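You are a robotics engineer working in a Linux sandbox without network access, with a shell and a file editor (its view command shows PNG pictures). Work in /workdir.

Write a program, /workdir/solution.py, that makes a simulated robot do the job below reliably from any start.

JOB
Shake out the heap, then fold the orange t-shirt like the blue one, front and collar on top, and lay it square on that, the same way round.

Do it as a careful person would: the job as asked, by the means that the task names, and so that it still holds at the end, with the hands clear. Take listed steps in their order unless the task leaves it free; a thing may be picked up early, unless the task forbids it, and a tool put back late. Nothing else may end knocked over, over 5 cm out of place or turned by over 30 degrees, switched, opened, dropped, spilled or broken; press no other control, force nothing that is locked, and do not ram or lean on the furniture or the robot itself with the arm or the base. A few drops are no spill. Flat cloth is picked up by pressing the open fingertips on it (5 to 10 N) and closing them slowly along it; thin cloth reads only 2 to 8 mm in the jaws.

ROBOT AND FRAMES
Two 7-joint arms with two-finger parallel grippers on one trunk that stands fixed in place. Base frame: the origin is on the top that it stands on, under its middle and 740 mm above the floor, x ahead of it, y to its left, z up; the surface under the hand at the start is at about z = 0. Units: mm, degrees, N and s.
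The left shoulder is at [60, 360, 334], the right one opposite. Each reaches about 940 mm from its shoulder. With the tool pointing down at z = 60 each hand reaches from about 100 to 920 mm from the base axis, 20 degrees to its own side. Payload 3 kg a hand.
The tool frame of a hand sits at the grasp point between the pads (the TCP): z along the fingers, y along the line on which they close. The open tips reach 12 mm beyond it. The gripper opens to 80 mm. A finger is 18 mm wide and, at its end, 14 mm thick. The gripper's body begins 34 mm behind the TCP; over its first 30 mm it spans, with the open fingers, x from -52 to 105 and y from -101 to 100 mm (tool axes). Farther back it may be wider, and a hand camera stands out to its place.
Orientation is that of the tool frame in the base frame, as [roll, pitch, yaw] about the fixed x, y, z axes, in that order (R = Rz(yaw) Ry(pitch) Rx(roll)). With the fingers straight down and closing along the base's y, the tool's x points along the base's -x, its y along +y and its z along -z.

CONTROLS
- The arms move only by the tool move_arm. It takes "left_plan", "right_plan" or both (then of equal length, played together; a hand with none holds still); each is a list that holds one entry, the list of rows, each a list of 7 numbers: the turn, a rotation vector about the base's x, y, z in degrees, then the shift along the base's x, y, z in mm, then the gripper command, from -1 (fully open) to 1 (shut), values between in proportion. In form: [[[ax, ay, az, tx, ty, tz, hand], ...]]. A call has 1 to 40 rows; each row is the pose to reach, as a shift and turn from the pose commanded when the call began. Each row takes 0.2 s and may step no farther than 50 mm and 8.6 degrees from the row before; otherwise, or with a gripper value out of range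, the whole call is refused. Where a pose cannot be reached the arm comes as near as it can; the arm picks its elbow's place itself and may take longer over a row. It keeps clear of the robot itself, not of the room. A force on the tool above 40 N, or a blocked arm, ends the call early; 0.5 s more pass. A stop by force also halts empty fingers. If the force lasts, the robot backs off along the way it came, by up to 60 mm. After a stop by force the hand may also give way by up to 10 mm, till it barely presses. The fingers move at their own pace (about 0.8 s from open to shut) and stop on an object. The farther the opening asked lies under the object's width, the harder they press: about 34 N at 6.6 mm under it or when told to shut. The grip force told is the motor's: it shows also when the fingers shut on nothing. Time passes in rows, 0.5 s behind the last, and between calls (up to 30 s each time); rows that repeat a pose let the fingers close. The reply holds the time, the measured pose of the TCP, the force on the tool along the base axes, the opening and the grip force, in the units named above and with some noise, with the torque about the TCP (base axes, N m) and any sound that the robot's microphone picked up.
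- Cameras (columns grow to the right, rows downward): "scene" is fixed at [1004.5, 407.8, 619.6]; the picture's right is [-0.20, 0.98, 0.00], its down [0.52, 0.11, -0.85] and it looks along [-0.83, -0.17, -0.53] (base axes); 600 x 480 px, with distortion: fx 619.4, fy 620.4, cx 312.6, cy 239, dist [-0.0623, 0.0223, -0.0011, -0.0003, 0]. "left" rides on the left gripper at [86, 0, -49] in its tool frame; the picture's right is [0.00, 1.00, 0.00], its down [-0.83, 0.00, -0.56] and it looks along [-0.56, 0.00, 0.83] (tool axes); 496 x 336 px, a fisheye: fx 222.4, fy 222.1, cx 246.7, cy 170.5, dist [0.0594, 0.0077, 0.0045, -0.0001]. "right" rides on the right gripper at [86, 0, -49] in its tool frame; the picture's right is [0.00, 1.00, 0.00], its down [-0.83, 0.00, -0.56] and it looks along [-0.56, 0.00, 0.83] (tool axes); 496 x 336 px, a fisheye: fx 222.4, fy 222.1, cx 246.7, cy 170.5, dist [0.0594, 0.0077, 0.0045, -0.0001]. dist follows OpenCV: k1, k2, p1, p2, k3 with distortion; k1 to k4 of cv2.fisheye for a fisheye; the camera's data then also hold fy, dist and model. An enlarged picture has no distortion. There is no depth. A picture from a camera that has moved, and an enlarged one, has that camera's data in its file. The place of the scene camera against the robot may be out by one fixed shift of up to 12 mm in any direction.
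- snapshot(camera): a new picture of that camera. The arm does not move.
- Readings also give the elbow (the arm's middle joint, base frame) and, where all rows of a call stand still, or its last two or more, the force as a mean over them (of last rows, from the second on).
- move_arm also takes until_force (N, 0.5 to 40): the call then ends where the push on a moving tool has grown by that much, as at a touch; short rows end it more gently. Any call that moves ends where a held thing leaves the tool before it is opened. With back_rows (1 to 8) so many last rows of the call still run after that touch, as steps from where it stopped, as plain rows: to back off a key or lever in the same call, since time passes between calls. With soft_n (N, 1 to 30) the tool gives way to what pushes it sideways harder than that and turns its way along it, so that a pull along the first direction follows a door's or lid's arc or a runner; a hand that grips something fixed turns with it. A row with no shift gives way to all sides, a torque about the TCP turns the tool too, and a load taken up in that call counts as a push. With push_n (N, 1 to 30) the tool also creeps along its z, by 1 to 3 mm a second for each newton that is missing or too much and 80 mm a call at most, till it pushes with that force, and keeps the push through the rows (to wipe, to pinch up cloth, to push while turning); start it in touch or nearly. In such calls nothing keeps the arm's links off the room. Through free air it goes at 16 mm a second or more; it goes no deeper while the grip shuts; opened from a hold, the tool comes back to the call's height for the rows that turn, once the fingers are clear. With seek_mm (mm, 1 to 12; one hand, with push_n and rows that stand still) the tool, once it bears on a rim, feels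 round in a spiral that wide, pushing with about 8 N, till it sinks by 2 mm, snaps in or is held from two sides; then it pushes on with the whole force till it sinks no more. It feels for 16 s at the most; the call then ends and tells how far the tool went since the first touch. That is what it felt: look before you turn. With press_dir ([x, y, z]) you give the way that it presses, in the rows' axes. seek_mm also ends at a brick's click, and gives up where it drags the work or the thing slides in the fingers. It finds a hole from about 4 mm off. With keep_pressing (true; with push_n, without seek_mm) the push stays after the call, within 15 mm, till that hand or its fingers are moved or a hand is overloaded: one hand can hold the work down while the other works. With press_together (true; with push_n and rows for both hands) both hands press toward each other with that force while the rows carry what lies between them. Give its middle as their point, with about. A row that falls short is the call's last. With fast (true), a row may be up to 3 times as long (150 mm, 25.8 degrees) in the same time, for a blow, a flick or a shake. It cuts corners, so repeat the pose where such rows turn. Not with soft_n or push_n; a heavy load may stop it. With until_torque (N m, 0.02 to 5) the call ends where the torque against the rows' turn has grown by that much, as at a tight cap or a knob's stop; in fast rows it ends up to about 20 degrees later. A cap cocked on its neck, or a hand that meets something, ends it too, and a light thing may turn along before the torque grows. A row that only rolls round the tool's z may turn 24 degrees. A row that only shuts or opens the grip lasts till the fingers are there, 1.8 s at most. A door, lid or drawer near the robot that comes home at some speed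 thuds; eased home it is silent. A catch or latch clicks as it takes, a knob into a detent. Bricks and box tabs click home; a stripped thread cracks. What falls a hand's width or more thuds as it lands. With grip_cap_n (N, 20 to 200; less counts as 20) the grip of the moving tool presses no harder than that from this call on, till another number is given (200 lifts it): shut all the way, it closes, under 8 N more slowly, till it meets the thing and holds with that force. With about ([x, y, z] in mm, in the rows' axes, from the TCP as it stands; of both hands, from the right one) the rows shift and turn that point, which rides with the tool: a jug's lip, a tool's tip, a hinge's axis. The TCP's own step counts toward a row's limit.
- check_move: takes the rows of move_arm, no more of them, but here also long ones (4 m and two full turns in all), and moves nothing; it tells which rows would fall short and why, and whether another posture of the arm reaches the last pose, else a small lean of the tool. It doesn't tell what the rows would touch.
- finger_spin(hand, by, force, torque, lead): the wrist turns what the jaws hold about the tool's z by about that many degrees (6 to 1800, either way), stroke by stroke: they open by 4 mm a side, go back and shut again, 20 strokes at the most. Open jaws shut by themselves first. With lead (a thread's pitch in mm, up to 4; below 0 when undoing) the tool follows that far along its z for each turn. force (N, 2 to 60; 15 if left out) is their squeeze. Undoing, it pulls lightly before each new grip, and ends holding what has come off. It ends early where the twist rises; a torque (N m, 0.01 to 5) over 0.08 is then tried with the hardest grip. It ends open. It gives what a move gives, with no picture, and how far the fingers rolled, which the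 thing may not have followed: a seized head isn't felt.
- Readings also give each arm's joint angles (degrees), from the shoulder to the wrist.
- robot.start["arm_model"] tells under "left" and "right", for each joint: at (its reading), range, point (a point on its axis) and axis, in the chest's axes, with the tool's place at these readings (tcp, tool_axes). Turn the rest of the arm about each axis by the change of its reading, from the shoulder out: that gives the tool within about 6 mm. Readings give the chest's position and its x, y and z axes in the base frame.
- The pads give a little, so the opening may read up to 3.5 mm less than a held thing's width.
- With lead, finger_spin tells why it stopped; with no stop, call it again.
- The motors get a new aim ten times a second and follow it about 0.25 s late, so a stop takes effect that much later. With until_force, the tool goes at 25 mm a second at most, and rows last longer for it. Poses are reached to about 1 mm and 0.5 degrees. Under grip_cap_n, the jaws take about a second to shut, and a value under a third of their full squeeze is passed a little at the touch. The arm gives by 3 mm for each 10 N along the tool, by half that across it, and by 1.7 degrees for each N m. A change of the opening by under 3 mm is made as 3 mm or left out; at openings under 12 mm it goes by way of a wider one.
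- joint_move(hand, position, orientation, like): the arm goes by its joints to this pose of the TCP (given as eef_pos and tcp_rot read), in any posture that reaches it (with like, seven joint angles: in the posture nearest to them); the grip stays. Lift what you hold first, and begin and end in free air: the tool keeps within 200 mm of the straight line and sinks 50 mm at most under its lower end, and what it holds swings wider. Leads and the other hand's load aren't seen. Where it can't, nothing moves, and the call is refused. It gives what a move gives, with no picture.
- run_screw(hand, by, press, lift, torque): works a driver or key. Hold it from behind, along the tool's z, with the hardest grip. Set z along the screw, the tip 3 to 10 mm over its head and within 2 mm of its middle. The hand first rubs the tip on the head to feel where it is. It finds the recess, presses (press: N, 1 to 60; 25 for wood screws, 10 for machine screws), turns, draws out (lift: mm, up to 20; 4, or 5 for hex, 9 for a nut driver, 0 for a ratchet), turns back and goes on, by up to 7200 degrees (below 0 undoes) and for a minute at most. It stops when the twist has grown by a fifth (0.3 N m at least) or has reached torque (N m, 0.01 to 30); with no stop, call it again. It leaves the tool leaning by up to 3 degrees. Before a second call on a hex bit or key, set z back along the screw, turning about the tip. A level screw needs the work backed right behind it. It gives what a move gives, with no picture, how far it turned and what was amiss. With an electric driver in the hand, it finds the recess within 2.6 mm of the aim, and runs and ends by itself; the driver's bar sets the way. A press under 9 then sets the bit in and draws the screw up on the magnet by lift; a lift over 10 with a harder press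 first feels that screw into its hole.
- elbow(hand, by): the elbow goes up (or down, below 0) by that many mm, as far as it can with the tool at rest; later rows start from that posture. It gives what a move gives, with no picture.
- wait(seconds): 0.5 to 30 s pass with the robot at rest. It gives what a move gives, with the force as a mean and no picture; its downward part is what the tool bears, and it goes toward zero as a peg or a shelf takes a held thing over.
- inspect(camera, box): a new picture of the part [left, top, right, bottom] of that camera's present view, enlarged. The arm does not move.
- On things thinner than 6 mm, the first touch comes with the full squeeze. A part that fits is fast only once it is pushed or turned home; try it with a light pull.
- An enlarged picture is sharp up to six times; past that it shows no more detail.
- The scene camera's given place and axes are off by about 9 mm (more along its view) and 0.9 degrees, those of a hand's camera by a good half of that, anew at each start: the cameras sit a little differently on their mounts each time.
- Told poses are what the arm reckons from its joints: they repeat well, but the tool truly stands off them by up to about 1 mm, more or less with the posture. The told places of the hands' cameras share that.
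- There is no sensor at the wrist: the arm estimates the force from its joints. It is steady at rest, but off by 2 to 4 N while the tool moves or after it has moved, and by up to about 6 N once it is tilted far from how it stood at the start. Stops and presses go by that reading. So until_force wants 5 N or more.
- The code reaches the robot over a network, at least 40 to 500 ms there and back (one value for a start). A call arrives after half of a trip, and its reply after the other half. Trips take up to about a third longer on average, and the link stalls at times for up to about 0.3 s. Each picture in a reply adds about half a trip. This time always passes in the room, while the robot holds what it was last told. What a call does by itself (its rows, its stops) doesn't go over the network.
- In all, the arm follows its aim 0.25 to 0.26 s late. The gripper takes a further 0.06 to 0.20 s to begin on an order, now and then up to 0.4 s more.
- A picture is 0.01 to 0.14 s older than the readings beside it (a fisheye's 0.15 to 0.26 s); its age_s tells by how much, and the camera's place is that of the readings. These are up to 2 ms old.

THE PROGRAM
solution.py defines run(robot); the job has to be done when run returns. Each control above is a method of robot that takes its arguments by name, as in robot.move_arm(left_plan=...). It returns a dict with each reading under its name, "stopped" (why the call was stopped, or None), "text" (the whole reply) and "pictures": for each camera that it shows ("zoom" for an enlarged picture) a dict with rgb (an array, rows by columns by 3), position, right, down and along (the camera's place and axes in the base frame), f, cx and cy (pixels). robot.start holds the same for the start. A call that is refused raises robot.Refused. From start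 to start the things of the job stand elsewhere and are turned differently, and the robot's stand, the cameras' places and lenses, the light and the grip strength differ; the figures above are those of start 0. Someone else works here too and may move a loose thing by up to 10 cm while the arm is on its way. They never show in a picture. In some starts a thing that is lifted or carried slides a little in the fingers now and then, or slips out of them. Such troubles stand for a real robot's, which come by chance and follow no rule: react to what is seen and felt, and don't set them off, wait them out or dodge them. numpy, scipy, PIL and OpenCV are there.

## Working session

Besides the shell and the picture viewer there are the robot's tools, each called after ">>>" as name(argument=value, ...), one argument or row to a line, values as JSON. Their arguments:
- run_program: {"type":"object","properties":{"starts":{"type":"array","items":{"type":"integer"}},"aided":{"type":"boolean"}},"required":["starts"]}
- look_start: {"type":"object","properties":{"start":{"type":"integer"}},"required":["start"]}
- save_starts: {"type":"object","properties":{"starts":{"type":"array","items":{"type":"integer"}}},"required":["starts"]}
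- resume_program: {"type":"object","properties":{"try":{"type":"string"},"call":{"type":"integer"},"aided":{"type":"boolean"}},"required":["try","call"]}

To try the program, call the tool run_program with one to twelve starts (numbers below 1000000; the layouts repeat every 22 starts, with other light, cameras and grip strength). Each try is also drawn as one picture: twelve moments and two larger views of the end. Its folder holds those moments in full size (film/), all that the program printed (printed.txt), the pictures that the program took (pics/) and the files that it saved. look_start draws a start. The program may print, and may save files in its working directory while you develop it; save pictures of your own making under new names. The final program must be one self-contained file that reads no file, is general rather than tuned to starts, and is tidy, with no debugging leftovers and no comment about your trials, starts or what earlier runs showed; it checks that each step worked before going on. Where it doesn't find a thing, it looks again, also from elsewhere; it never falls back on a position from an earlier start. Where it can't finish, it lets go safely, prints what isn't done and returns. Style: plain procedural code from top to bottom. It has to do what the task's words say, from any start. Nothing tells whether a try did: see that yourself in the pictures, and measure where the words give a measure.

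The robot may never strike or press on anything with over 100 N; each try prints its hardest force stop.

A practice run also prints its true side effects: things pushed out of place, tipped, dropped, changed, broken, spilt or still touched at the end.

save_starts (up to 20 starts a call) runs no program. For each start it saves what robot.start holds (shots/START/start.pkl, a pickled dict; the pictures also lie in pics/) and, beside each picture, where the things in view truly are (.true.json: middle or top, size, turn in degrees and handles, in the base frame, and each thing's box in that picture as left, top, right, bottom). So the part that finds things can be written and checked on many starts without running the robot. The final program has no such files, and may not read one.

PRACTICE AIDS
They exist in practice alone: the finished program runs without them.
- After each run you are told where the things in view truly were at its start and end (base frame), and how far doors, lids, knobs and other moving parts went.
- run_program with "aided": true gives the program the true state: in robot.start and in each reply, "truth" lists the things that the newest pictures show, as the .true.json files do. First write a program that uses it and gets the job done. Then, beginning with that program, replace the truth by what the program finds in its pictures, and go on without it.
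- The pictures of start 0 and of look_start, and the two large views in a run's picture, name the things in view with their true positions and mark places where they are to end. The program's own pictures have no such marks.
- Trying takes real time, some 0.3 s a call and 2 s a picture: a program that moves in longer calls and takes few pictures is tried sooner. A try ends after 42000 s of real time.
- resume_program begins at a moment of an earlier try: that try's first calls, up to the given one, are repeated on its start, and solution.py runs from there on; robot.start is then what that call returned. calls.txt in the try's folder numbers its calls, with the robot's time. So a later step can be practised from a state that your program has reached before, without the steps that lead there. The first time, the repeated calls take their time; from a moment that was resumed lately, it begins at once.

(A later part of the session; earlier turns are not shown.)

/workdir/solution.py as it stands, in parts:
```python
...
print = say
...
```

```bash
cd /workdir && sed -n 800,1200p dev/core.py
```

```text
def lift(goals, speed):
    """Peels the held shirt off what it lies on and takes it to these poses. It must not drag over the pile."""
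    start, end = (np.mean([flat(poses[h]) for h in goals]) for poses in (now, goals))
    along, choices = scene["shirt"] - start, []
    for peel in (1.2, 0.8, 0.4, 0) if off_pile(start + along * np.arange(3)).min() < -10 else (0.4, 0):
        middle = start + peel * along * np.array([0.2, 0.75, 1, 0.5, 0]) + (end - start) * np.array([0, 0, 0, 0.5, 1])
        for share in np.array([[0, 0.1, 0.4, 0.7, 1], [0.2, 0.7, 1, 1, 1]]):
            ways = {}
            for h, goal in goals.items():
                first, last = flat(now[h]) - start + 1e-6, flat(goal) - end + 1e-6
                ways[h] = now[h] + np.outer(share, goal - now[h])
                z = now[h][2] + (goal[2] - now[h][2]) * np.array([0.15, 0.5, 1, 1, 1])
                ways[h][:, :3] = in_space(middle + first * (last / first) ** share, z)
            choices.append((min(room(rows_through(ways, speed), now)[1:].min(), -2), ways))
    go(max(choices, key=lambda c: c[0])[1], speed)
    check_hold(goals)


def pile_at(goal, ease=1):
    miss, askew = goal[0] - scene["pile"][0], np.angle(goal[1] / scene["pile"][1], deg=True)
    return abs(miss) <= ease * PILE_SLACK and abs(askew) <= ease * PILE_SKEW


def pushing_left(pile, goal):
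    """About how far the pile has yet to be pushed, square to its sides. A push from close by an arm counts for more."""
    miss = local(pile, goal[0])
    legs = np.array([miss.real, 1j * miss.imag]) * pile[1]
    behind = pile[0] + np.array([[0, legs[0]], [legs[1], 0]]) - 190 * unit(legs) + np.linspace(0, legs, 20)[:, None]
    cramp = over(250 - np.minimum(*(abs(behind - s) for s in SHOULDER.values()))).mean(0)
    return ((1 + cramp / 40) @ abs(legs)).min() + 5 * over(abs(np.angle(goal[1] / pile[1], deg=True)) - 10)


def push_pile(goal):
    """Slides the pile toward this frame by one push, low against a side. False if it is as near as it needs to be.

    The hand leans back, so that only its fingertips touch, and steers the pile along an arc.
    Where it has to lean aside as well, it pushes with its fingers together.
    """
    pile, loaded, choices = scene["pile"], scene["lay"][0] == "folded", []
    if pile_at(goal):
        return False
    miss, askew = local(pile, goal[0]), np.angle(goal[1] / pile[1], deg=True)
    share, z = np.r_[0, 0, 0, np.linspace(0, 1, 4)], np.r_[140, 40, [18] * 5]
    postures = (1, 22, 0), (1, 30, 15), (-1, 14, 10 + 30 * loaded), (1j, 18 + 20j, 70), (-1j, 18 - 20j, 70)
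    for ahead, steer, h, (facing, lean, cost) in itertools.product(1j ** np.arange(4), (0, -7, 7, -14, 14), HANDS, postures):
        longest, opening = (110, 2) if lean.imag else (210, 80)
        far = max((miss / ahead).real / np.ceil(abs(miss) / longest + 0.01), min(4 * (abs(askew) - 10), 80), 25)
        turn = share * np.clip(askew + steer, -far / 5, far / 5) * opening / 80
        middle, back = place(pile, ahead * far * share * heading(turn / 2)), -ahead * pile[1] * heading(turn)
        after = middle[-1], pile[1] * heading(turn[-1])
        gain = pushing_left(pile, goal) - pushing_left(after, goal)
        if gain <= 0 and abs(askew) <= 1.5 * PILE_SKEW:
            continue
        yaw = yaw_for(h, pile[0] + 120 * back[0], facing * back[0]) + turn
        behind = 103 + 9 * abs(ahead.real) + np.array([35, 25, 25, 0, 0, 0, 0])
        way = pose(middle + back * behind, z + abs(lean.imag) / 8, yaw, lean * back, opening)
        spare = min(room({h: way}, mind_pile=False).min(), 25)
        cost += awkward(h, flat(way) + 6 * lean_of(way)).max() / 3 + abs(pile[0] - SHOULDER[h]) / 100 + abs(steer)
        cost += (1.5 + 2 * loaded) * abs(lean_of(leaned(h, way) - way))[1:].max()
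        cost += 2 * over(outside(scene["table"], middle[-1]) + 85) - (0.6 + 120 / far) * gain + luck(15)
        if spare > -12:
            choices.append((spare - 5 * over(-spare) - cost, h, way, after, back[-1]))
    if not choices and pile_at(goal, 1.5):
        return False
    if not choices:
        raise RuntimeError("no room to push the pile")
    _, h, way, after, back = max(choices, key=lambda c: c[0])
    travel({h: way[0]})
    scene.setdefault("home", pile)
    go({h: way[1]}, anyway=True)
    go({h: way[2:]}, 12, may_stop=True, anyway=True)
    scene["pile"], stopped = (after[0] + flat(now[h] - way[-1]), after[1]), now["reply"]["stopped"]
    away = now[h] + pose(back * np.array([25, 45]), np.array([0, 120]), 0)
    away[1, 6] = 80
    go({h: away}, anyway=True)
    if loaded:
        scene["shirt"] = scene["pile"][0]
    else:
        follow_pile([view_of(scene["pile"][0])])
    if stopped:
        raise RuntimeError(stopped)
    return True


def recover(trusted):
    """After a hitch: opens the hands and lifts them clear. A trusted one that holds the shirt up keeps it."""
    now["reply"] = now["robot"].wait(seconds=0.5)
    take_bearings(HANDS)
    keeper = [h for h in trusted if holds(h, 1.5) and now[h][2] > 120][:1]
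    holders = [] if keeper else list(filter(holds, HANDS))
    for h in HANDS:
        try:
            if h in keeper:
                scene["shirt"] = flat(now[h])
            elif h not in holders and (now[h][6] == 0 or now[h][2] < 120):
                go({h: pose(flat(now[h]), now[h][2] + np.zeros(3), now[h][3], lean_of(now[h]), 34)}, anyway=True)
                rise(h)
            if h == HANDS[-1]:
                set_down(holders)
        except (RuntimeError, now["robot"].Refused) as hitch:
            print("while letting go:", hitch)


# ---------------------------------------------------------------- choosing places

def luck(amount, shape=None):
    """Chance, which grows with each hitch in a row, so that a step that failed is done another way."""
    return now["dice"].uniform(0, amount * scene["hitches"], shape)


def awkward(h, p):
    """How hard it is for this hand to work at p."""
    reach = abs(p - SHOULDER[h])
    cramped = over(310 - reach) + 2 * over(280 - reach) + 3 * over(260 - abs(p - SHOULDER[OTHER[h]]))
    return cramped + over(reach - 680) + over(170 - np.real(p))


def pair_cost(frame, spot):
    """How hard it is to work with the left hand at this spot of the frame and the right one opposite."""
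    askew = abs(np.angle(frame[1], deg=True))
    return awkward("left", place(frame, spot)) + awkward("right", place(frame, np.conj(spot))) + askew / 4


def off_track(p):
    """How far p lies from the pile on all of its way to where it is needed."""
    shifts = [0] if pile_at(scene["needed"]) else np.linspace(0, scene["needed"][0] - scene["pile"][0], 6)
    return np.min([off_pile(p - shift) for shift in shifts], 0)


def crowding(frame, half, *off_things):
    """The cost of a cloth of this half outline reaching against the arms, over the table's edge or onto these things."""
    free = [-outside(scene["table"], GRID) - 5] + [abs(GRID - s) - 105 for s in SHOULDER.values()]
    free += [off(GRID) - 15 for off in off_things]
    rim = even_outline(mirrored(half))[0]
    points = place((frame[0][:, None], frame[1][:, None]), np.r_[rim[::4], (rim[::12] + rim.mean()) / 2, rim.mean()])
    depth = over(-value_at(np.min(free, 0), points)).max(1)
    return 5 * depth + depth**2 / 4


def spots(xs, ys, angles, lengths=0):
    """Every combination of a place, a direction and a length."""
    return [a.ravel() for a in np.meshgrid(xs[:, None] + 1j * ys, heading(angles), lengths)]


def best_lay(hands, frame, laid, cost, drop, span=0, halt=999):
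    """The cheapest candidate for a lay that leaves the arms room: its index and the way of the hands.

    frame is where the shirt's free end comes to lie, pointing away from the hands, laid is how far they have room
    to draw back and drop how high they begin.
    """
    for k in np.argsort(cost)[:1600].reshape(-1, 40):
        away, far = frame[1][k, None], laid[k, None]
        back = np.minimum(far, [-20, -65, 25, -20, 5, 110, halt, 999])
        z = (drop + 0 * laid)[k, None] - back + [95, 95, 95, 50, 0, 0, 0, 0]
        z = np.maximum(z * (np.arange(8) < 7), 30 if halt < 999 else 45)
        spans = span - over(span - HEM_SPAN) * np.array([0, 0, 0, 0, 0, 0.7, 1, 1])
        angle = pair_angle(away * (1j if len(hands) == 2 else -SIDE[hands[0]]))
        ways = holding(hands, frame[0][k, None] - away * back, z, angle, spans)
        spare = (room(ways, PARK) + [0, 10, 10, 0, 0, 0, 0, 0]).min(-1)
        if spare.max() > 6:
            best = np.argmin(cost[k] + over(20 - spare) + 1e4 * (spare <= 6))
            return k[best], {h: way[best] for h, way in ways.items()}
    raise RuntimeError("no room to lay the shirt")


# ---------------------------------------------------------------- shaking out

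def shake_and_lay(ways):
    """Lifts the held shirt, shakes it and lays its free end out flat; the hands keep their hold."""
    scene["lay"] = None, None
    travel({})
    lift({h: way[0] for h, way in ways.items()}, 90)
    go({h: way[[2, 1] * 3 + [0] * 5] for h, way in ways.items()}, 135)
    go({h: way[3:-1] for h, way in ways.items()})
    scene["shirt"] = np.mean([flat(way[4:]) for way in ways.values()])
    check_hold(ways)


def lay_in_line(h, drop, far):
    """Lays the shirt that hangs from this hand in a line, with its lowest tip toward the other hand.

    Gives how much farther that tip lies than this drop should put it, a spot just inside it and the way inward there.
    """
    end, away, laid = spots(np.arange(160, 401, 20), SIDE[h] * np.arange(20, 261, 20),
                            -90 * SIDE[h] + np.arange(-45, 46, 7.5), far)
    frame = (end + away * laid, away)
    cost = crowding(frame, [370 - far + 70j, -30 - far + 70j], off_track) / 2 + 2 * awkward(OTHER[h], place(frame, 336 - far))
    cost += awkward(h, end) / 2 + abs(frame[0] - 280 + 50j * SIDE[h]) / 3
    k, ways = best_lay([h], frame, laid, cost, drop)
    shake_and_lay(ways)
    line = part_of(frame, k)
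    shirt = glance(line[0])
    if shirt is None:
        raise RuntimeError("the shirt is out of sight")
    tip = outermost(shirt, line, -80, 1, 220)
    return local(line, tip).real, *just_inside(shirt, tip)


def toward_trunk(lengths, aside):
    """Candidates for a lay with both hands that ends before the trunk: frames, lengths and costs."""
    end, away, laid = spots(np.arange(110, 321, 15), np.arange(-aside, aside + 1, 15), np.arange(-45, 46, 7.5), lengths)
    return (end + away * laid, away), laid, lengths.max() - laid + 0.15 * pair_cost((end, away), 130j)


def look_ahead(lay):
    """What the two hands that hold the shirt see of its laid end, each on its side; the strip between is filled in."""
    q, hand = local(lay, GRID), local(lay, flat(now["left"]))
    grid = place(lay, q.real + 1j * np.where(q.imag > 0, 1, -1) * np.maximum(abs(q.imag), 45))
    left, right = (from_above(corrected(p), height(grid) + 4, grid) for p in snap(HANDS))
    colours = np.where(q.imag[..., None] * hand.imag > 0, left, right)
    colours[q.real < hand.real + 25] = np.nan
    return find_shirt(colours)


def lay_by_tips(span):
    """Lays out what hangs below the two held tips; gives the frame of that and what the hands see of it."""
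    frame, laid, cost = toward_trunk(np.array([120, 135, 150]), 90)
    cost += crowding(frame, [28, 28 + 150j, -90 + 170j, -190 + 170j], off_track) + pair_cost(frame, -30 + 128j)
    cost += 2 * abs(np.angle(frame[1], deg=True)) + abs(frame[0].imag) / 2
    k, ways = best_lay(HANDS, frame, laid, cost, TIPS_DROP, span)
    shake_and_lay(ways)
    return part_of(frame, k), look_ahead(part_of(frame, k))


def lay_way(frame, size=190, span=2 * GRIP_ASIDE, rolls=None):
    """The two hands' way that lays the folded shirt of this length on a pile in this frame, collar first.

    Where one wrist has to lean toward the collar to reach, both do. That holds the cloth back, so they stop short.
    """
    origin, direction = np.asarray(frame[0])[..., None], np.asarray(frame[1])[..., None]
    share = np.array([1, 1, 1, 0.5, 0, 0])
    along = size * (share - 0.5) + [42, 42, -8, 14, 35, 18]
    z = scene["pile_top"] + size * share + [33, -7, -27, 16, 64, 50]
    ways = holding(HANDS, origin + direction * along, z, pair_angle(direction / 1j), span + 3, rolls)
    ways = {h: way + pose(0, 0, 0, -direction * np.array([0, 0, 0, 3, 8, 10])) for h, way in ways.items()}
    tilt = np.max([(lean_of(leaned(h, way) - way) / direction).real for h, way in ways.items()], 0)
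    return {h: way + pose(tilt * direction, 0, 0, 0.85 * tilt * direction) for h, way in ways.items()}


def remoteness(pile):
    """How hard it is for the hands to reach the far end of a pile in this frame."""
    return sum(over(abs(place(pile, -75 - 70j * SIDE[h]) - SHOULDER[h]) - 790) ** 2 / 20 for h in HANDS)


def plan_hem_lay():
    """The best lay by the hem (its frame, its length and the hands' way), and where it needs the pile.

    The shirt lies either clear of the pile or with its neck on the pile's middle.
    The cost tells how well the hands will then get at sleeves, hem, waist and pile.
    """
    frame, laid, cost = toward_trunk(np.arange(HEM_ROOM - 45, HEM_ROOM + 1, 15), 180)
    half, pile = [-55, 8 + 72j, -35 + 195j, -85 + 220j, -170 + 195j, -250 + 145j], scene["pile"]
    cost += pair_cost(frame, -160 + 62j) + pair_cost(frame, -40 + 62j) - 0.4 * (HEM_ROOM - laid)
    cost += sum(4 * over(315 - abs(place(frame, -328 + 62j * SIDE[h]) - SHOULDER[h])) for h in HANDS)
    for sleeve in (-102 + 170j, -102 - 170j):
        cost += np.minimum(*(awkward(h, place(frame, sleeve)) for h in HANDS))
    beside = crowding(frame, half, off_pile) + 1.3 * over(35 - off_pile(frame[0])) + remoteness(pile)
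    beside += 20 * over(3 - room(lay_way(pile)).min())
    turned = -heading(np.clip(np.angle(-pile[1], deg=True), -40, 40))
    slide = abs(place(frame, 15) - pile[0])
    upon = crowding(frame, half) + PILE_COST + remoteness((place(frame, 15), turned))
    upon += slide / 2 + 3 * over(300 * abs(turned - pile[1]) - slide - 80)
    upon += (slide > PILE_SLACK) * (SLIDE_COST + 10 * over(outside(scene["table"], place(frame, 15)) + 90))
    best = np.argsort(cost + np.minimum(beside, upon))[:400]
    frame, on_pile = (frame[0][best], frame[1][best]), (upon < beside)[best]
    grips = holding(HANDS, place(frame, -332 + 12 * on_pile), 0, pair_angle(1j * frame[1]), 2 * GRIP_ASIDE)
    cost = (cost + np.minimum(beside, upon))[best] + 12 * over(6 - pinch_room(grips, 28, frame[1]))
    cost += on_pile * 10 * over(10 - room(lay_way((place(frame, 15), turned))).min(-1))
    k, ways = best_lay(HANDS, frame, laid[best], cost, HEM_DROP + scene["pile_top"] * on_pile, HEM_SPAN, 220)
    return (part_of(frame, k), laid[best][k], ways), (place(frame, 15)[k], turned) if on_pile[k] else pile


def lay_by_hem(grips, inward, lay, laid, ways):
    """Takes the hem's corners and lays the whole shirt out with its collar away from the robot."""
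    pinch(grips, 28, inward)
    shake_and_lay(ways)
    taut = HEM_DROP - 22 - 0.7 * height(place(lay, -35), 5)
    back = min(laid - 12, taut)
    ends = holding(HANDS, place(lay, -np.array([back, laid])), 30, pair_angle(1j * lay[1]), HEM_SPAN)
    for h, (end, last) in ends.items():
        lean = lean_of(leaned(h, last))
        ends[h] = pose(flat(end), 20 + 0.42 * abs(lean), end[3], lean)
    go(ends)
    let_go(HANDS, -lay[1], 24, min(laid - 12 - back, 48))
    scene["lay"] = "by the hem", lay


def best_grip(h, spot, inward):
    """A grip for this spot, across the inward direction if there is room for that, and its margin."""
    grips = holding([h], spot, 0, GRIP_ANGLES)
    spare = pinch_room(grips, 40)
    k = np.argmax(np.minimum(spare, 20) - abs(GRIP_ANGLES - 90) / 30 + 5 * abs((heading(GRIP_ANGLES) / inward).real))
    return {h: grips[h][k]}, spare[k]


def take(hands, spot, inward):
    """Pinches this spot with the first of these hands that has room; gives that hand."""
    for h in hands:
        grip, spare = best_grip(h, spot, inward)
        if spare > 0:
            pinch(grip, 40)
            return h
    raise RuntimeError("the shirt is out of reach")


def just_inside(shirt, tip):
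    """A spot on the cloth just inside this point of its outline, and the direction that leads there."""
    inward = unit(GRID[shirt["mask"] & (abs(GRID - tip) < 45)].mean() - tip)
    return tip + 24 * inward, inward


def outermost(shirt, frame, around, outward, within):
    """The outline's outermost point near this place of the frame."""
    points = local(frame, shirt["edge"][0])
    return shirt["edge"][0][np.argmax((points / outward).real - 100 * over(abs(points - around) - within))]


def best_fit(shirt, model, directions):
    frame = fits(shirt["edge"], model, directions, 1)[0]
    return matched(shirt["edge"], model, frame).mean(), frame


def face_up(shirt, around):
    return np.sum(abs(shirt["print"] - around) < 70) * CELL**2 > 600


def edge_along(shirt, frame, start, direction):
    """How far the cloth reaches from a point of the frame in this direction."""
    steps = np.arange(0, 400.0)
    on_cloth = value_at(shirt["mask"], place(frame, start + direction * steps))
    return steps[on_cloth.argmin()]


def pair_grips(shirt, frame, asides, inset):
    """Grips for both hands at these places across the frame, just inside the far edge, and their inward direction."""
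    left, right = (place(frame, 1j * s - 70 - inset + edge_along(shirt, frame, 1j * s - 70, 1)) for s in asides)
    return holding(HANDS, (left + right) / 2, 0, pair_angle(left - right), abs(left - right)), 1j * unit(left - right)


def hem_fit(shirt, lay):
    return best_fit(shirt, pattern(HEM), lay[1] * heading(np.arange(-36, 37, 3)))


def flat_hem(shirt, lay):
    """The grips for the hem's corners and their inward direction, if the hem lies flat there; else None."""
    share, frame = hem_fit(shirt, lay)
    if share < 0.78 or area(shirt["mask"]) < 46500:
        return None
    asides = [side * (np.clip(edge_along(shirt, frame, -24, 1j * side), 125, 160) - 18) for side in (1, -1)]
    grips, inward = pair_grips(shirt, frame, asides, 32)
    return (grips, inward) if pinch_room(grips, 28, inward) > -3 else None


def nearest_first(spot):
    return sorted(HANDS, key=lambda h: awkward(h, spot) + abs(spot - SHOULDER[h]) / 20)


def take_tip(shirt, far_from):
    """Takes the shirt by the point of its outline that lies farthest from this one and is a sound place to pinch."""
    points, normals = shirt["edge"]
    inside = points - 24 * normals
    unsound = over(outside(scene["table"], points) + 30) + 3 * over(40 - abs(off_pile(inside) - 5))
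    unsound += np.minimum(*(awkward(h, inside) for h in HANDS))
    spot, inward = just_inside(shirt, points[np.argmax(abs(points - far_from) - unsound + luck(40, len(points)))])
    take(nearest_first(spot), spot, inward)


def take_sleeve(shirt, frame, crosswise):
    """Takes the shirt that lies in this frame by a sleeve. Taken crosswise, it will come to lie the other side up."""
    choices = []
    for h in HANDS:
        side = 1j * SIDE[h] * (-1 if crosswise else 1)
        spot, inward = just_inside(shirt, outermost(shirt, frame, -120 + 185 * side, side, 70))
        choices.append((min(best_grip(h, spot, inward)[1], 20) + abs(local(frame, spot).imag) / 5, h, spot, inward))
    _, h, spot, inward = max(choices, key=lambda c: c[0])
    take([h], spot, inward)


def pass_on(h):
    """Lays out the shirt that hangs from this hand and takes its lowest tip. If both then hold a tip, goes on with both.

    A shirt that hangs short is not held by a tip and lands in a heap; it is laid again from lower down and drawn out.
    """
    excess, spot, inward = lay_in_line(h, TIP_DROP, 270)
    if excess < 0:
        _, spot, inward = lay_in_line(h, TIP_DROP + max(excess, -130) - 40, 330)
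    elif best_grip(OTHER[h], spot, inward)[1] > 0:
        return spread(take([OTHER[h]], spot, inward))
    set_down([h])
    take(nearest_first(spot), spot, inward)


def spread(newest):
    """Trades the two held tips for the corners that hang lowest, till the hem lies flat before the hands."""
    span = TIPS_SPAN
    for trades in range(4):
        lay, shirt = lay_by_tips(span)
        if shirt is None:
            break
```

```bash
cd /workdir && sed -n 1200,1540p dev/core.py
```

```text
            break
        if hem_fit(shirt, lay)[0] > 0.75:
            set_down(HANDS)
            return scene.update(lay=("by two tips", lay))
        points = local(lay, shirt["edge"][0])
        blunt = value_at(cv2.filter2D(shirt["mask"].astype("f4"), -1, disc(60) / disc(60).sum()), shirt["edge"][0])
        corner = np.argmax(points.real + 0.3 * abs(points.imag) - 9 * over(-105 - points.real) - 200 * blunt)
        h = HANDS[int(points[corner].imag < 0)]
        spot, inward = just_inside(shirt, shirt["edge"][0][corner])
        if trades == 3 or best_grip(h, spot, inward)[1] <= 0:
            break
        set_down([h])
        newest = take([h], spot, inward)
        between = np.hypot(TIPS_DROP + points[corner].real - 24, span / 2 + abs(points[corner].imag))
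        span = np.clip(between - 30, 200, TIPS_SPAN)
    set_down([OTHER[newest]])


# ---------------------------------------------------------------- folding

def widths(shirt, frame, places):
    """How far the cloth reaches to the left and to the right at these places of its length."""
    return np.array([[edge_along(shirt, frame, t, 1j * side) for t in places] for side in (1, -1)])


def top_of(shirt, lay):
    """The frame of a shirt that was laid by its hem, and whether it lies flat."""
    model = pattern(TOP + [-165 + 170j, -175 + 143j, -330 + 143j])
    model = part_of(model, (abs(model[0].imag) < 110) | (model[0].real < -180))
    _, frame = best_fit(shirt, model, lay[1] * heading(np.arange(-6, 7, 2)))
    shoulders = matched(shirt["edge"], model, frame)[model[0].real > -58].mean()
    return frame, shoulders > 0.55 and widths(shirt, frame, (-90, -120)).max(1).min() > 155


def pair(left, right, z=0):
    """Poses of the two shut hands at these places."""
    return holding(HANDS, (left + right) / 2, z, pair_angle(left - right), abs(left - right))


def page_turn(start, goal, last, highest):
    """Places and heights along a half circle that ends so high above what lies at the goal."""
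    sweep = np.linspace(0, np.pi, 7)[1:]
    z = np.interp(sweep, [0, np.pi], [height(start, 5) + 18, height(goal) + last])
    return start + (goal - start) * (1 - np.cos(sweep)) / 2, z + min(0.39 * abs(goal - start), highest) * np.sin(sweep)


def turn_flap(choices, inward):
    """Pinches an edge and turns it inward like a page. False if there is no room for that.

    A choice is a cost and one move (start, goal, lean) for each hand that takes part.
    """
    best = (-np.inf, None, None)
    for cost, moves in sorted(choices, key=lambda c: c[0]):
        if best[0] > 5 - cost:
            break
        for hands, *angles in itertools.product((HANDS, HANDS[::-1]), *[pair_angle(inward * np.array([1j, -1j]))] * len(moves)):
            grips, ways, effort = {}, {}, 0
            for h, angle, (start, goal, lean) in zip(hands, angles, moves):
                yaw = angle - 90 - 90 * SIDE[h]
                lean *= 1 if (lean / heading(yaw)).real > 0 else 0.6
                grips[h], ways[h] = pose(start, 0, yaw, lean), pose(*page_turn(start, goal, 30, 60), yaw, lean)
                effort += abs(angle - 90) / 50 + awkward(h, start) / 20 + abs(start - SHOULDER[h]) / 100
            spare = min(pinch_room(grips, 28, inward), room(ways).min(), 20)
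            if spare > -5:
                best = max(best, (spare - 5 * over(-spare) - cost - effort / len(moves), grips, ways), key=lambda c: c[0])
    _, grips, ways = best
    if grips is None:
        return False
    pinch(grips, 28, inward)
    go(ways)
    check_hold(grips)
    let_go(grips, inward, 30, 8, 15)
    return True


def fold_side(shirt, frame, side):
    """Folds a side across the back by its sleeve and its corner of the hem, or draws a folded sleeve farther in.

    A sleeve that looks short has a pleat in it, and one beside the pile has to climb it: both go the farther.
    """
    inward, sleeves = -1j * side * frame[1], []
    reaches, opposite = np.min([widths(shirt, frame, CHEST + off)[::side] for off in (-8, 8)], 0)
    line = FOLD_LINE + 5 * (opposite.max() < 135)
    for along, reach in zip(CHEST, reaches):
        for short in (0, 18, 36) if reach > 180 else (0, -10) if reaches.max() > 135 else (18, 30, 0):
            aside = reach - 32 - short
            if reaches.max() > 135:
                far = 2 * (aside + 2 - line) + 0.35 * over(217 - reach) + 0.25 * height(place(frame, along))
                cost = 0.5 * abs(short) + over(abs(along + 90) - 15)
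            else:
                far, cost = 2 * (reach + 6 - line), 0.2 * abs(short - 18)
            start = place(frame, along + 1j * side * aside)
            cost += reaches.max() - reach + 2 * over(outside(scene["table"], start) + 40)
            if reach > 0.85 * reaches.max():
                sleeves.append((cost, start, start + far * (inward + 0.04 * frame[1])))
    hem = near_end(shirt, frame, [110 * side], 34)[0].real
    aside = min(edge_along(shirt, frame, hem, 1j * side), 150) - 32
    choices = [(cost + 60, [(*sleeve, 0)]) for cost, *sleeve in sleeves]
    if hem < -270 and aside > 95:
        corner = place(frame, hem + 1j * side * np.array([aside, 2 * HEM_LINE - aside]))
        choices += [(cost + lean / 4, [(*sleeve, lean * frame[1]), (*corner, 0)])
                    for cost, *sleeve in sleeves for lean in (0, 20)]
    return turn_flap(choices, inward)


def fold_corner(shirt, frame, side, hem):
    """Lays a corner of the hem toward the hem's middle."""
    corner = outermost(shirt, frame, hem + 40 + 130j * side, unit(-0.6 + 1j * side), 90)
    start = corner + 34 * just_inside(shirt, corner)[1]
    goal = place(frame, hem + 22 + 1j * (10 * side + local(frame, corner).imag / 4))
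    return turn_flap([(up, [(start + up * frame[1], goal + up * frame[1], 0)]) for up in (0, 15, 30)], -1j * side * frame[1])


def near_end(shirt, frame, asides, inset):
    """Places in the frame, at these distances from its middle, so far inside the end that is toward the robot."""
    return np.array([1j * s - 100 + inset - edge_along(shirt, frame, 1j * s - 100, -1) for s in asides])


def slope_length(frame):
    """How much longer than it looks from above the shirt is for lying with its neck on the pile."""
    return 0.3 * height(frame[0])


def fold_hem(shirt, frame, hem):
    """Pinches the hem's ends, with the flaps that lie on them, and lays it up to the collar."""
    choices, crease = [], slope_length(frame) - HALF
    for inset in range(30, 106, 15):
        left, right = widths(shirt, frame, hem + inset + np.array([-10, 0, 10])).mean(1)
        for shift in (0, -6, 6):
            span = max(left + right - 34, 124)
            ends = hem + inset + 1j * ((left - right) / 2 + shift + np.array([0.5, -0.5]) * span)
            start, goal = place(frame, np.array([ends.mean(), 2 * crease - hem - inset - 14 + 1j * shift]))
            grips = pair(*place(frame, ends))
            ways = holding(HANDS, *page_turn(start, goal, 38, 150), pair_angle(1j * frame[1]), span + 2)
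            spare = min(pinch_room(grips, 28, frame[1]), room(ways).min(), 4)
            choices.append((5 * spare - inset - 2 * abs(shift), spare, grips, ways))
    _, spare, grips, ways = max(choices, key=lambda c: c[0])
    if spare < -8:
        raise RuntimeError("the hem is out of reach")
    pinch(grips, 28, frame[1])
    go(ways)
    check_hold(HANDS)
    let_go(HANDS, frame[1], 28)
    scene["shirt"] = place(frame, -100)


def turn_over(shirt, frame, end):
    """Clamps the folded shirt's fold with both hands, lifts it and lays it front up on the pile.

    One finger of each hand stands on the shirt, the other on the table behind it. The hands keep their distance
    and, where they can, their roll, so that the cloth between them stays smooth.
    """
    if off_pile(frame[0]) > 0:
        follow_pile([view_of(scene["pile"][0])])
    left, right = widths(shirt, frame, end + np.array([20, 30, 40])).mean(1)
    asides = (left - right) / 2 + np.array([1, -1]) * (np.clip((left + right) / 2 - 18, 62, GRIP_ASIDE) - 8)
    ends = near_end(shirt, frame, asides, 0) + [8j, -8j]
    size = slope_length(frame) - ends.real.mean() - 2
    span, angle = abs(ends[0] - ends[1]), pair_angle((ends[0] - ends[1]) * frame[1])
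    inset = max([24] + [mm for mm in range(26, 39, 2) if off_pile(place(frame, ends + mm + 14)).min() > 19])
    start, inward = place(frame, ends.mean() + inset), heading(angle - 90)
    grips = {h: grip + pose(0, 0, 0, -3 * inward) for h, grip in holding(HANDS, start, 0, angle, span, ROLLS).items()}
    first, last = pinch_room(grips, 46, inward), room(lay_way(scene["pile"], size, span, ROLLS[..., None])).min(-1)
    easy = [(abs(flat(grips[h]) - SHOULDER[h]) - 300) / 14 - 5 * scene["hitches"] for h in HANDS]
    cramp = over(ROLLS - easy).sum(0) * (1 + 2 * scene["hitches"])
    change = (ROLLS[:, None] - ROLLS[..., None]) ** 2
    cost = (over(10 - first) ** 2 + 2 * ROLLS.max(0) + 6 * cramp)[:, None] + over(10 - last) ** 2 + 2 * change.sum(0)
    first, last = np.unravel_index((cost + luck(10, cost.shape)).argmin(), cost.shape)
    pinch({h: grip[first] for h, grip in grips.items()}, 46, inward, 4.6, 25)
    scene["lay"] = None, None
    up = holding(HANDS, start + inward * np.array([0, 22, 34]), np.array([70, 140, size + 55]), angle, span + 3, ROLLS[:, first])
    ways = lay_way(scene["pile"], size, span, ROLLS[:, last])
    share = np.linspace(0.25, 1, 4)
    middle = start + 34 * inward * (1 - share) + share * (flat(ways["left"][0] + ways["right"][0]) / 2 - start)
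    rolls = ROLLS[:, [first]] * (1 - share) + ROLLS[:, [last]] * share
    there = holding(HANDS, middle, ways["left"][0, 2], angle + share * (ways["right"][0, 3] - angle), span + 3, rolls)
    go({h: np.vstack([up[h], there[h]]) for h in HANDS})
    follow_pile([corrected(p) for p in snap(HANDS)])
    scene["shirt"] = scene["pile"][0]
    go(lay_way(scene["pile"], size, span, ROLLS[:, last]))
    check_hold(HANDS)
    go({h: now[h] + pose(0, 0, 0, opening=15) for h in HANDS}, anyway=True)
    let_go(HANDS, -scene["pile"][1], 50, 12, 25)
    scene["lay"] = "folded", None


def squared(shirt, frame):
    """The frame, set anew on the top and the middle of a shirt whose sides are folded in."""
    top = np.mean([edge_along(shirt, frame, aside - 100, 1) for aside in (40j, -40j)]) - 100
    left, right = np.median(widths(shirt, frame, np.arange(-50, -171, -15)), 1)
    return place(frame, top + 0.5j * (left - right)), frame[1]


def fold(shirt, frame):
    """Does the next fold of the shirt that lies face down in this frame. False if it no longer lends itself to that."""
    end = np.median(near_end(shirt, frame, (-35, 0, 35), 0).real)
    reaches = widths(shirt, frame, CHEST)
    scene["folds"] += not scene["hitches"]
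    if end > -140 or np.median(reaches, 1).min() < 45 or scene["folds"] > 9:
        return False
    wide = [side for side, reach in zip((1, -1), reaches) if (reach + np.clip(reaches.sum(0) - 175, 0, 14)).max() > 118]
    if end < -250 and scene["folds"] <= 4 and any(fold_side(shirt, frame, side) for side in wide):
        return True
    if reaches.sum(0).max() > 210:
        return False
    if end > -250:
        turn_over(shirt, frame, end)
        return True
    hem = widths(shirt, frame, end + np.arange(15, 90, 10)).max(1)
    flared = [side for side, reach in zip((1, -1), hem) if reach > 98 + 10 * scene["corners"]]
    if scene["corners"] < 2 and any([fold_corner(shirt, frame, side, end) for side in flared]):
        scene["corners"] += 1
    else:
        frame = squared(shirt, frame)
        scene["lay"] = "face down", frame
        hem = near_end(shirt, frame, (-58, -35, 35, 58), 0).real
        fold_hem(shirt, frame, min(hem.max(), np.median(hem) + 18) + 10 * scene["hitches"])
    return True


def side_places(shirt, frame):
    """How far from the frame's origin the shirt's four sides run, and how far their outermost points reach."""
    sides = frame[1] * 1j ** np.arange(4)[:, None]
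    reaches, facing = ((shirt["edge"][0] - frame[0]) / sides).real, (shirt["edge"][1] / sides).real
    return np.nanmedian(np.where(facing > 0.7 * facing.max(1, keepdims=True), reaches, np.nan), 1), reaches.max(1)


def folded_frame(shirt):
    """The frame in the middle of the folded shirt, square to its sides."""
    chords = unit(np.roll(shirt["edge"][0], 10) - shirt["edge"][0]) / scene["pile"][1]
    frame = shirt["middle"], scene["pile"][1] * unit((chords**4).mean()) ** 0.25
    return place(frame, side_places(shirt, frame)[0] @ 1j ** np.arange(4) / 2), frame[1]


def wrinkles(shirt, frame):
    """How steeply light and shade change on the folded shirt's front, in percent per mm, leaving out changes of colour."""
    front = ~grown(~shirt["mask"], 13) & (abs(GRID - shirt["print"].mean() - PRINT * frame[1]) > 72)
    slopes = np.nan_to_num(np.gradient(cv2.GaussianBlur(shirt["colours"], (0, 0), 1.3), CELL, axis=(0, 1)))[:, front]
    tints = slopes[..., 1:] - slopes[..., :1]
    of_tints = np.linalg.lstsq(tints.reshape(-1, 2), slopes[..., 0].ravel(), rcond=None)[0]
    return 100 * np.percentile(np.r_[np.hypot(*(slopes[..., 0] - tints @ of_tints)), 0], 90)


def faults(shirt, frame, slack):
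    """What is amiss with the folded shirt in this frame, by more than slack."""
    runs, reaches = side_places(shirt, frame)
    size, edges = reaches - FOLDED_BOX, side_places(shirt, scene["pile"])[1] - FOLDED_BOX
    if not face_up(shirt, frame[0]):
        return ["its front is not on top"]
    collar = local(frame, shirt["print"].mean()) + PRINT - reaches[0]
    excess = {"its size differs from the blue one's": abs(size[:2] + size[2:]).max() - 21,
              "a part of it sticks out": (reaches - runs).max() - 15,
              "it is not smooth": 10 * (wrinkles(shirt, frame) - 1.6 - 0.07 * scene["refolds"]),
              "its collar is out of place": max(abs(collar.real), abs(collar.imag)) - 17,
              "it lies askew": 2 * (abs(np.angle(frame[1] / scene["pile"][1], deg=True)) - 8),
              "it lies off the pile's edges": max(abs(edges).max() - 20, shirt["blue beside"] / 40 - 10)}
    return [fault for fault, amount in excess.items() if amount > slack]


def keep_folded(shirt, pile_below):
    """Checks the folded shirt; True if it is to stay so. From then on, it tells where the pile is that it hides.

    pile_below is the pile's frame within the shirt's, once the shirt has been kept.
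    """
    frame = folded_frame(shirt)
    if pile_below:
        scene["pile"] = place(frame, pile_below[0]), frame[1] * pile_below[1]
    scene["faults"] = faults(shirt, frame, 8 if pile_below else 0)
    if scene["faults"] and now["reply"]["time"] < LAST_START:
        print("folding it anew:", "; ".join(scene["faults"]))
        scene.update(lay=(None, None), refolds=scene["refolds"] + 1)
        return False
    scene["lay"] = "folded", (local(frame, scene["pile"][0]), scene["pile"][1] / frame[1])
    return True


# ---------------------------------------------------------------- the job

def advance():
    """Does the next step: with the shirt in a hand, or else after a look at it. True once no step is left to do."""
    if shut_hands():
        return pass_on(shut_hands()[0])
    shirt = look() if scene["shirt"] is not None else None
    if shirt is None:
        scene["shirt"] = survey(now["dice"].uniform(-12, 12) if "camera_error" in scene else 0)
        return False
    how, frame = scene["lay"] if scene["hitches"] < 3 or scene["lay"][0] == "folded" else (None, None)
    if how == "by two tips" and (grips := flat_hem(shirt, frame)):
        plan, scene["needed"] = plan_hem_lay()
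        if not push_pile(scene["needed"]):
            lay_by_hem(*grips, *plan)
        return False
    if how == "by the hem":
        frame, lies_flat = top_of(shirt, frame)
        wrong_side = face_up(shirt, place(frame, -PRINT))
        if wrong_side or not lies_flat:
            return take_sleeve(shirt, frame, wrong_side)
        how = "face down"
        scene.update(lay=(how, frame), folds=0, corners=0)
    if how == "face down" and fold(shirt, frame):
        return False
    if how == "folded" and keep_folded(shirt, frame):
        return not push_pile(scene.get("home", scene["pile"]))
    scene["faults"] = ["it is not folded"]
    scene["needed"] = plan_hem_lay()[1]
    if scene["hitches"] or off_track(shirt["edge"][0]).min() < 15 or not push_pile(scene["needed"]):
        take_tip(shirt, place(scene["pile"], -400) if how == "folded" else shirt["middle"])
    return False


def run(robot):
    scene.clear()
    scene.update(shirt=None, lay=(None, None), hitches=0, refolds=0, faults=["it was not found"])
    now.clear()
    now.update(robot=robot, reply=robot.start, dice=np.random.default_rng(0))
    take_bearings(HANDS)
    finished = False
    while not finished and scene["hitches"] < 8 and now["reply"]["time"] < (TIME_LIMIT if scene["lay"][0] else LAST_SHAKE):
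        try:
            finished = advance()
            scene["hitches"] = 0
        except (RuntimeError, robot.Refused) as hitch:
            print("step broken off:", hitch)
            scene["hitches"] += 1
            recover([h for h in HANDS if f"{h} hand" not in str(hitch) and scene["hitches"] < 2])
    if not finished:
        recover([])
    if scene["faults"]:
        print("Not done with the orange t-shirt:", "; ".join(scene["faults"]))
    else:
        print("The orange t-shirt lies folded on the blue one.")
    if "home" in scene and abs(scene["home"][0] - scene["pile"][0]) > 2 * PILE_SLACK:
        print("Not done: the pile is not back in its place.")
```

```bash
cd /workdir && cat > /tmp/chk.py <<'E'
import ast, builtins, symtable
src=open('dev/core.py').read()
t=symtable.symtable(src,'core','exec')
top={s.get_name() for s in t.get_symbols() if s.is_assigned() or s.is_imported() or s.is_namespace()}
used=set()
def walk(tt):
    for s in tt.get_symbols():
        if s.is_referenced() and (s.is_global() or tt is t): used.add(s.get_name())
        if tt is not t and s.is_local() and not s.is_referenced() and s.get_name() not in('_','.0') and not any(s.get_name() in [x.get_name() for x in c.get_symbols()] for c in tt.get_children()): print('unused local',tt.get_name(),s.get_name())
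    for c in tt.get_children(): walk(c)
walk(t)
print('undefined',used-top-set(dir(builtins)))
print('unused',top-used)
print(max(len(l) for l in src.splitlines()))
E
python3 /tmp/chk.py; cp dev/core.py solution.py; cmp dev/core.py solution.py && echo same; cp -r dev/parts dev/parts_075
```

```text
unused local arm_balls bend
unused local sides angle
unused local survey turn
unused local survey p
unused local survey z
unused local survey yaw
unused local survey tilt
unused local pinch_room opening
unused local pinch_room inward
unused local pinch middle
unused local pinch aside
unused local let_go shifts
unused local let_go rises
unused local let_go gaps
unused local let_go keep
unused local genexpr poses
unused local off_track p
unused local lay_way tilt
unused local widths shirt
unused local widths frame
unused local widths places
unused local widths side
unused local fold_side corner
unused local fold_corner start
unused local fold_corner goal
unused local near_end shirt
unused local near_end frame
unused local near_end inset
unused local turn_over up
unused local turn_over there
unused local faults slack
undefined set()
unused {'run'}
129
same
```

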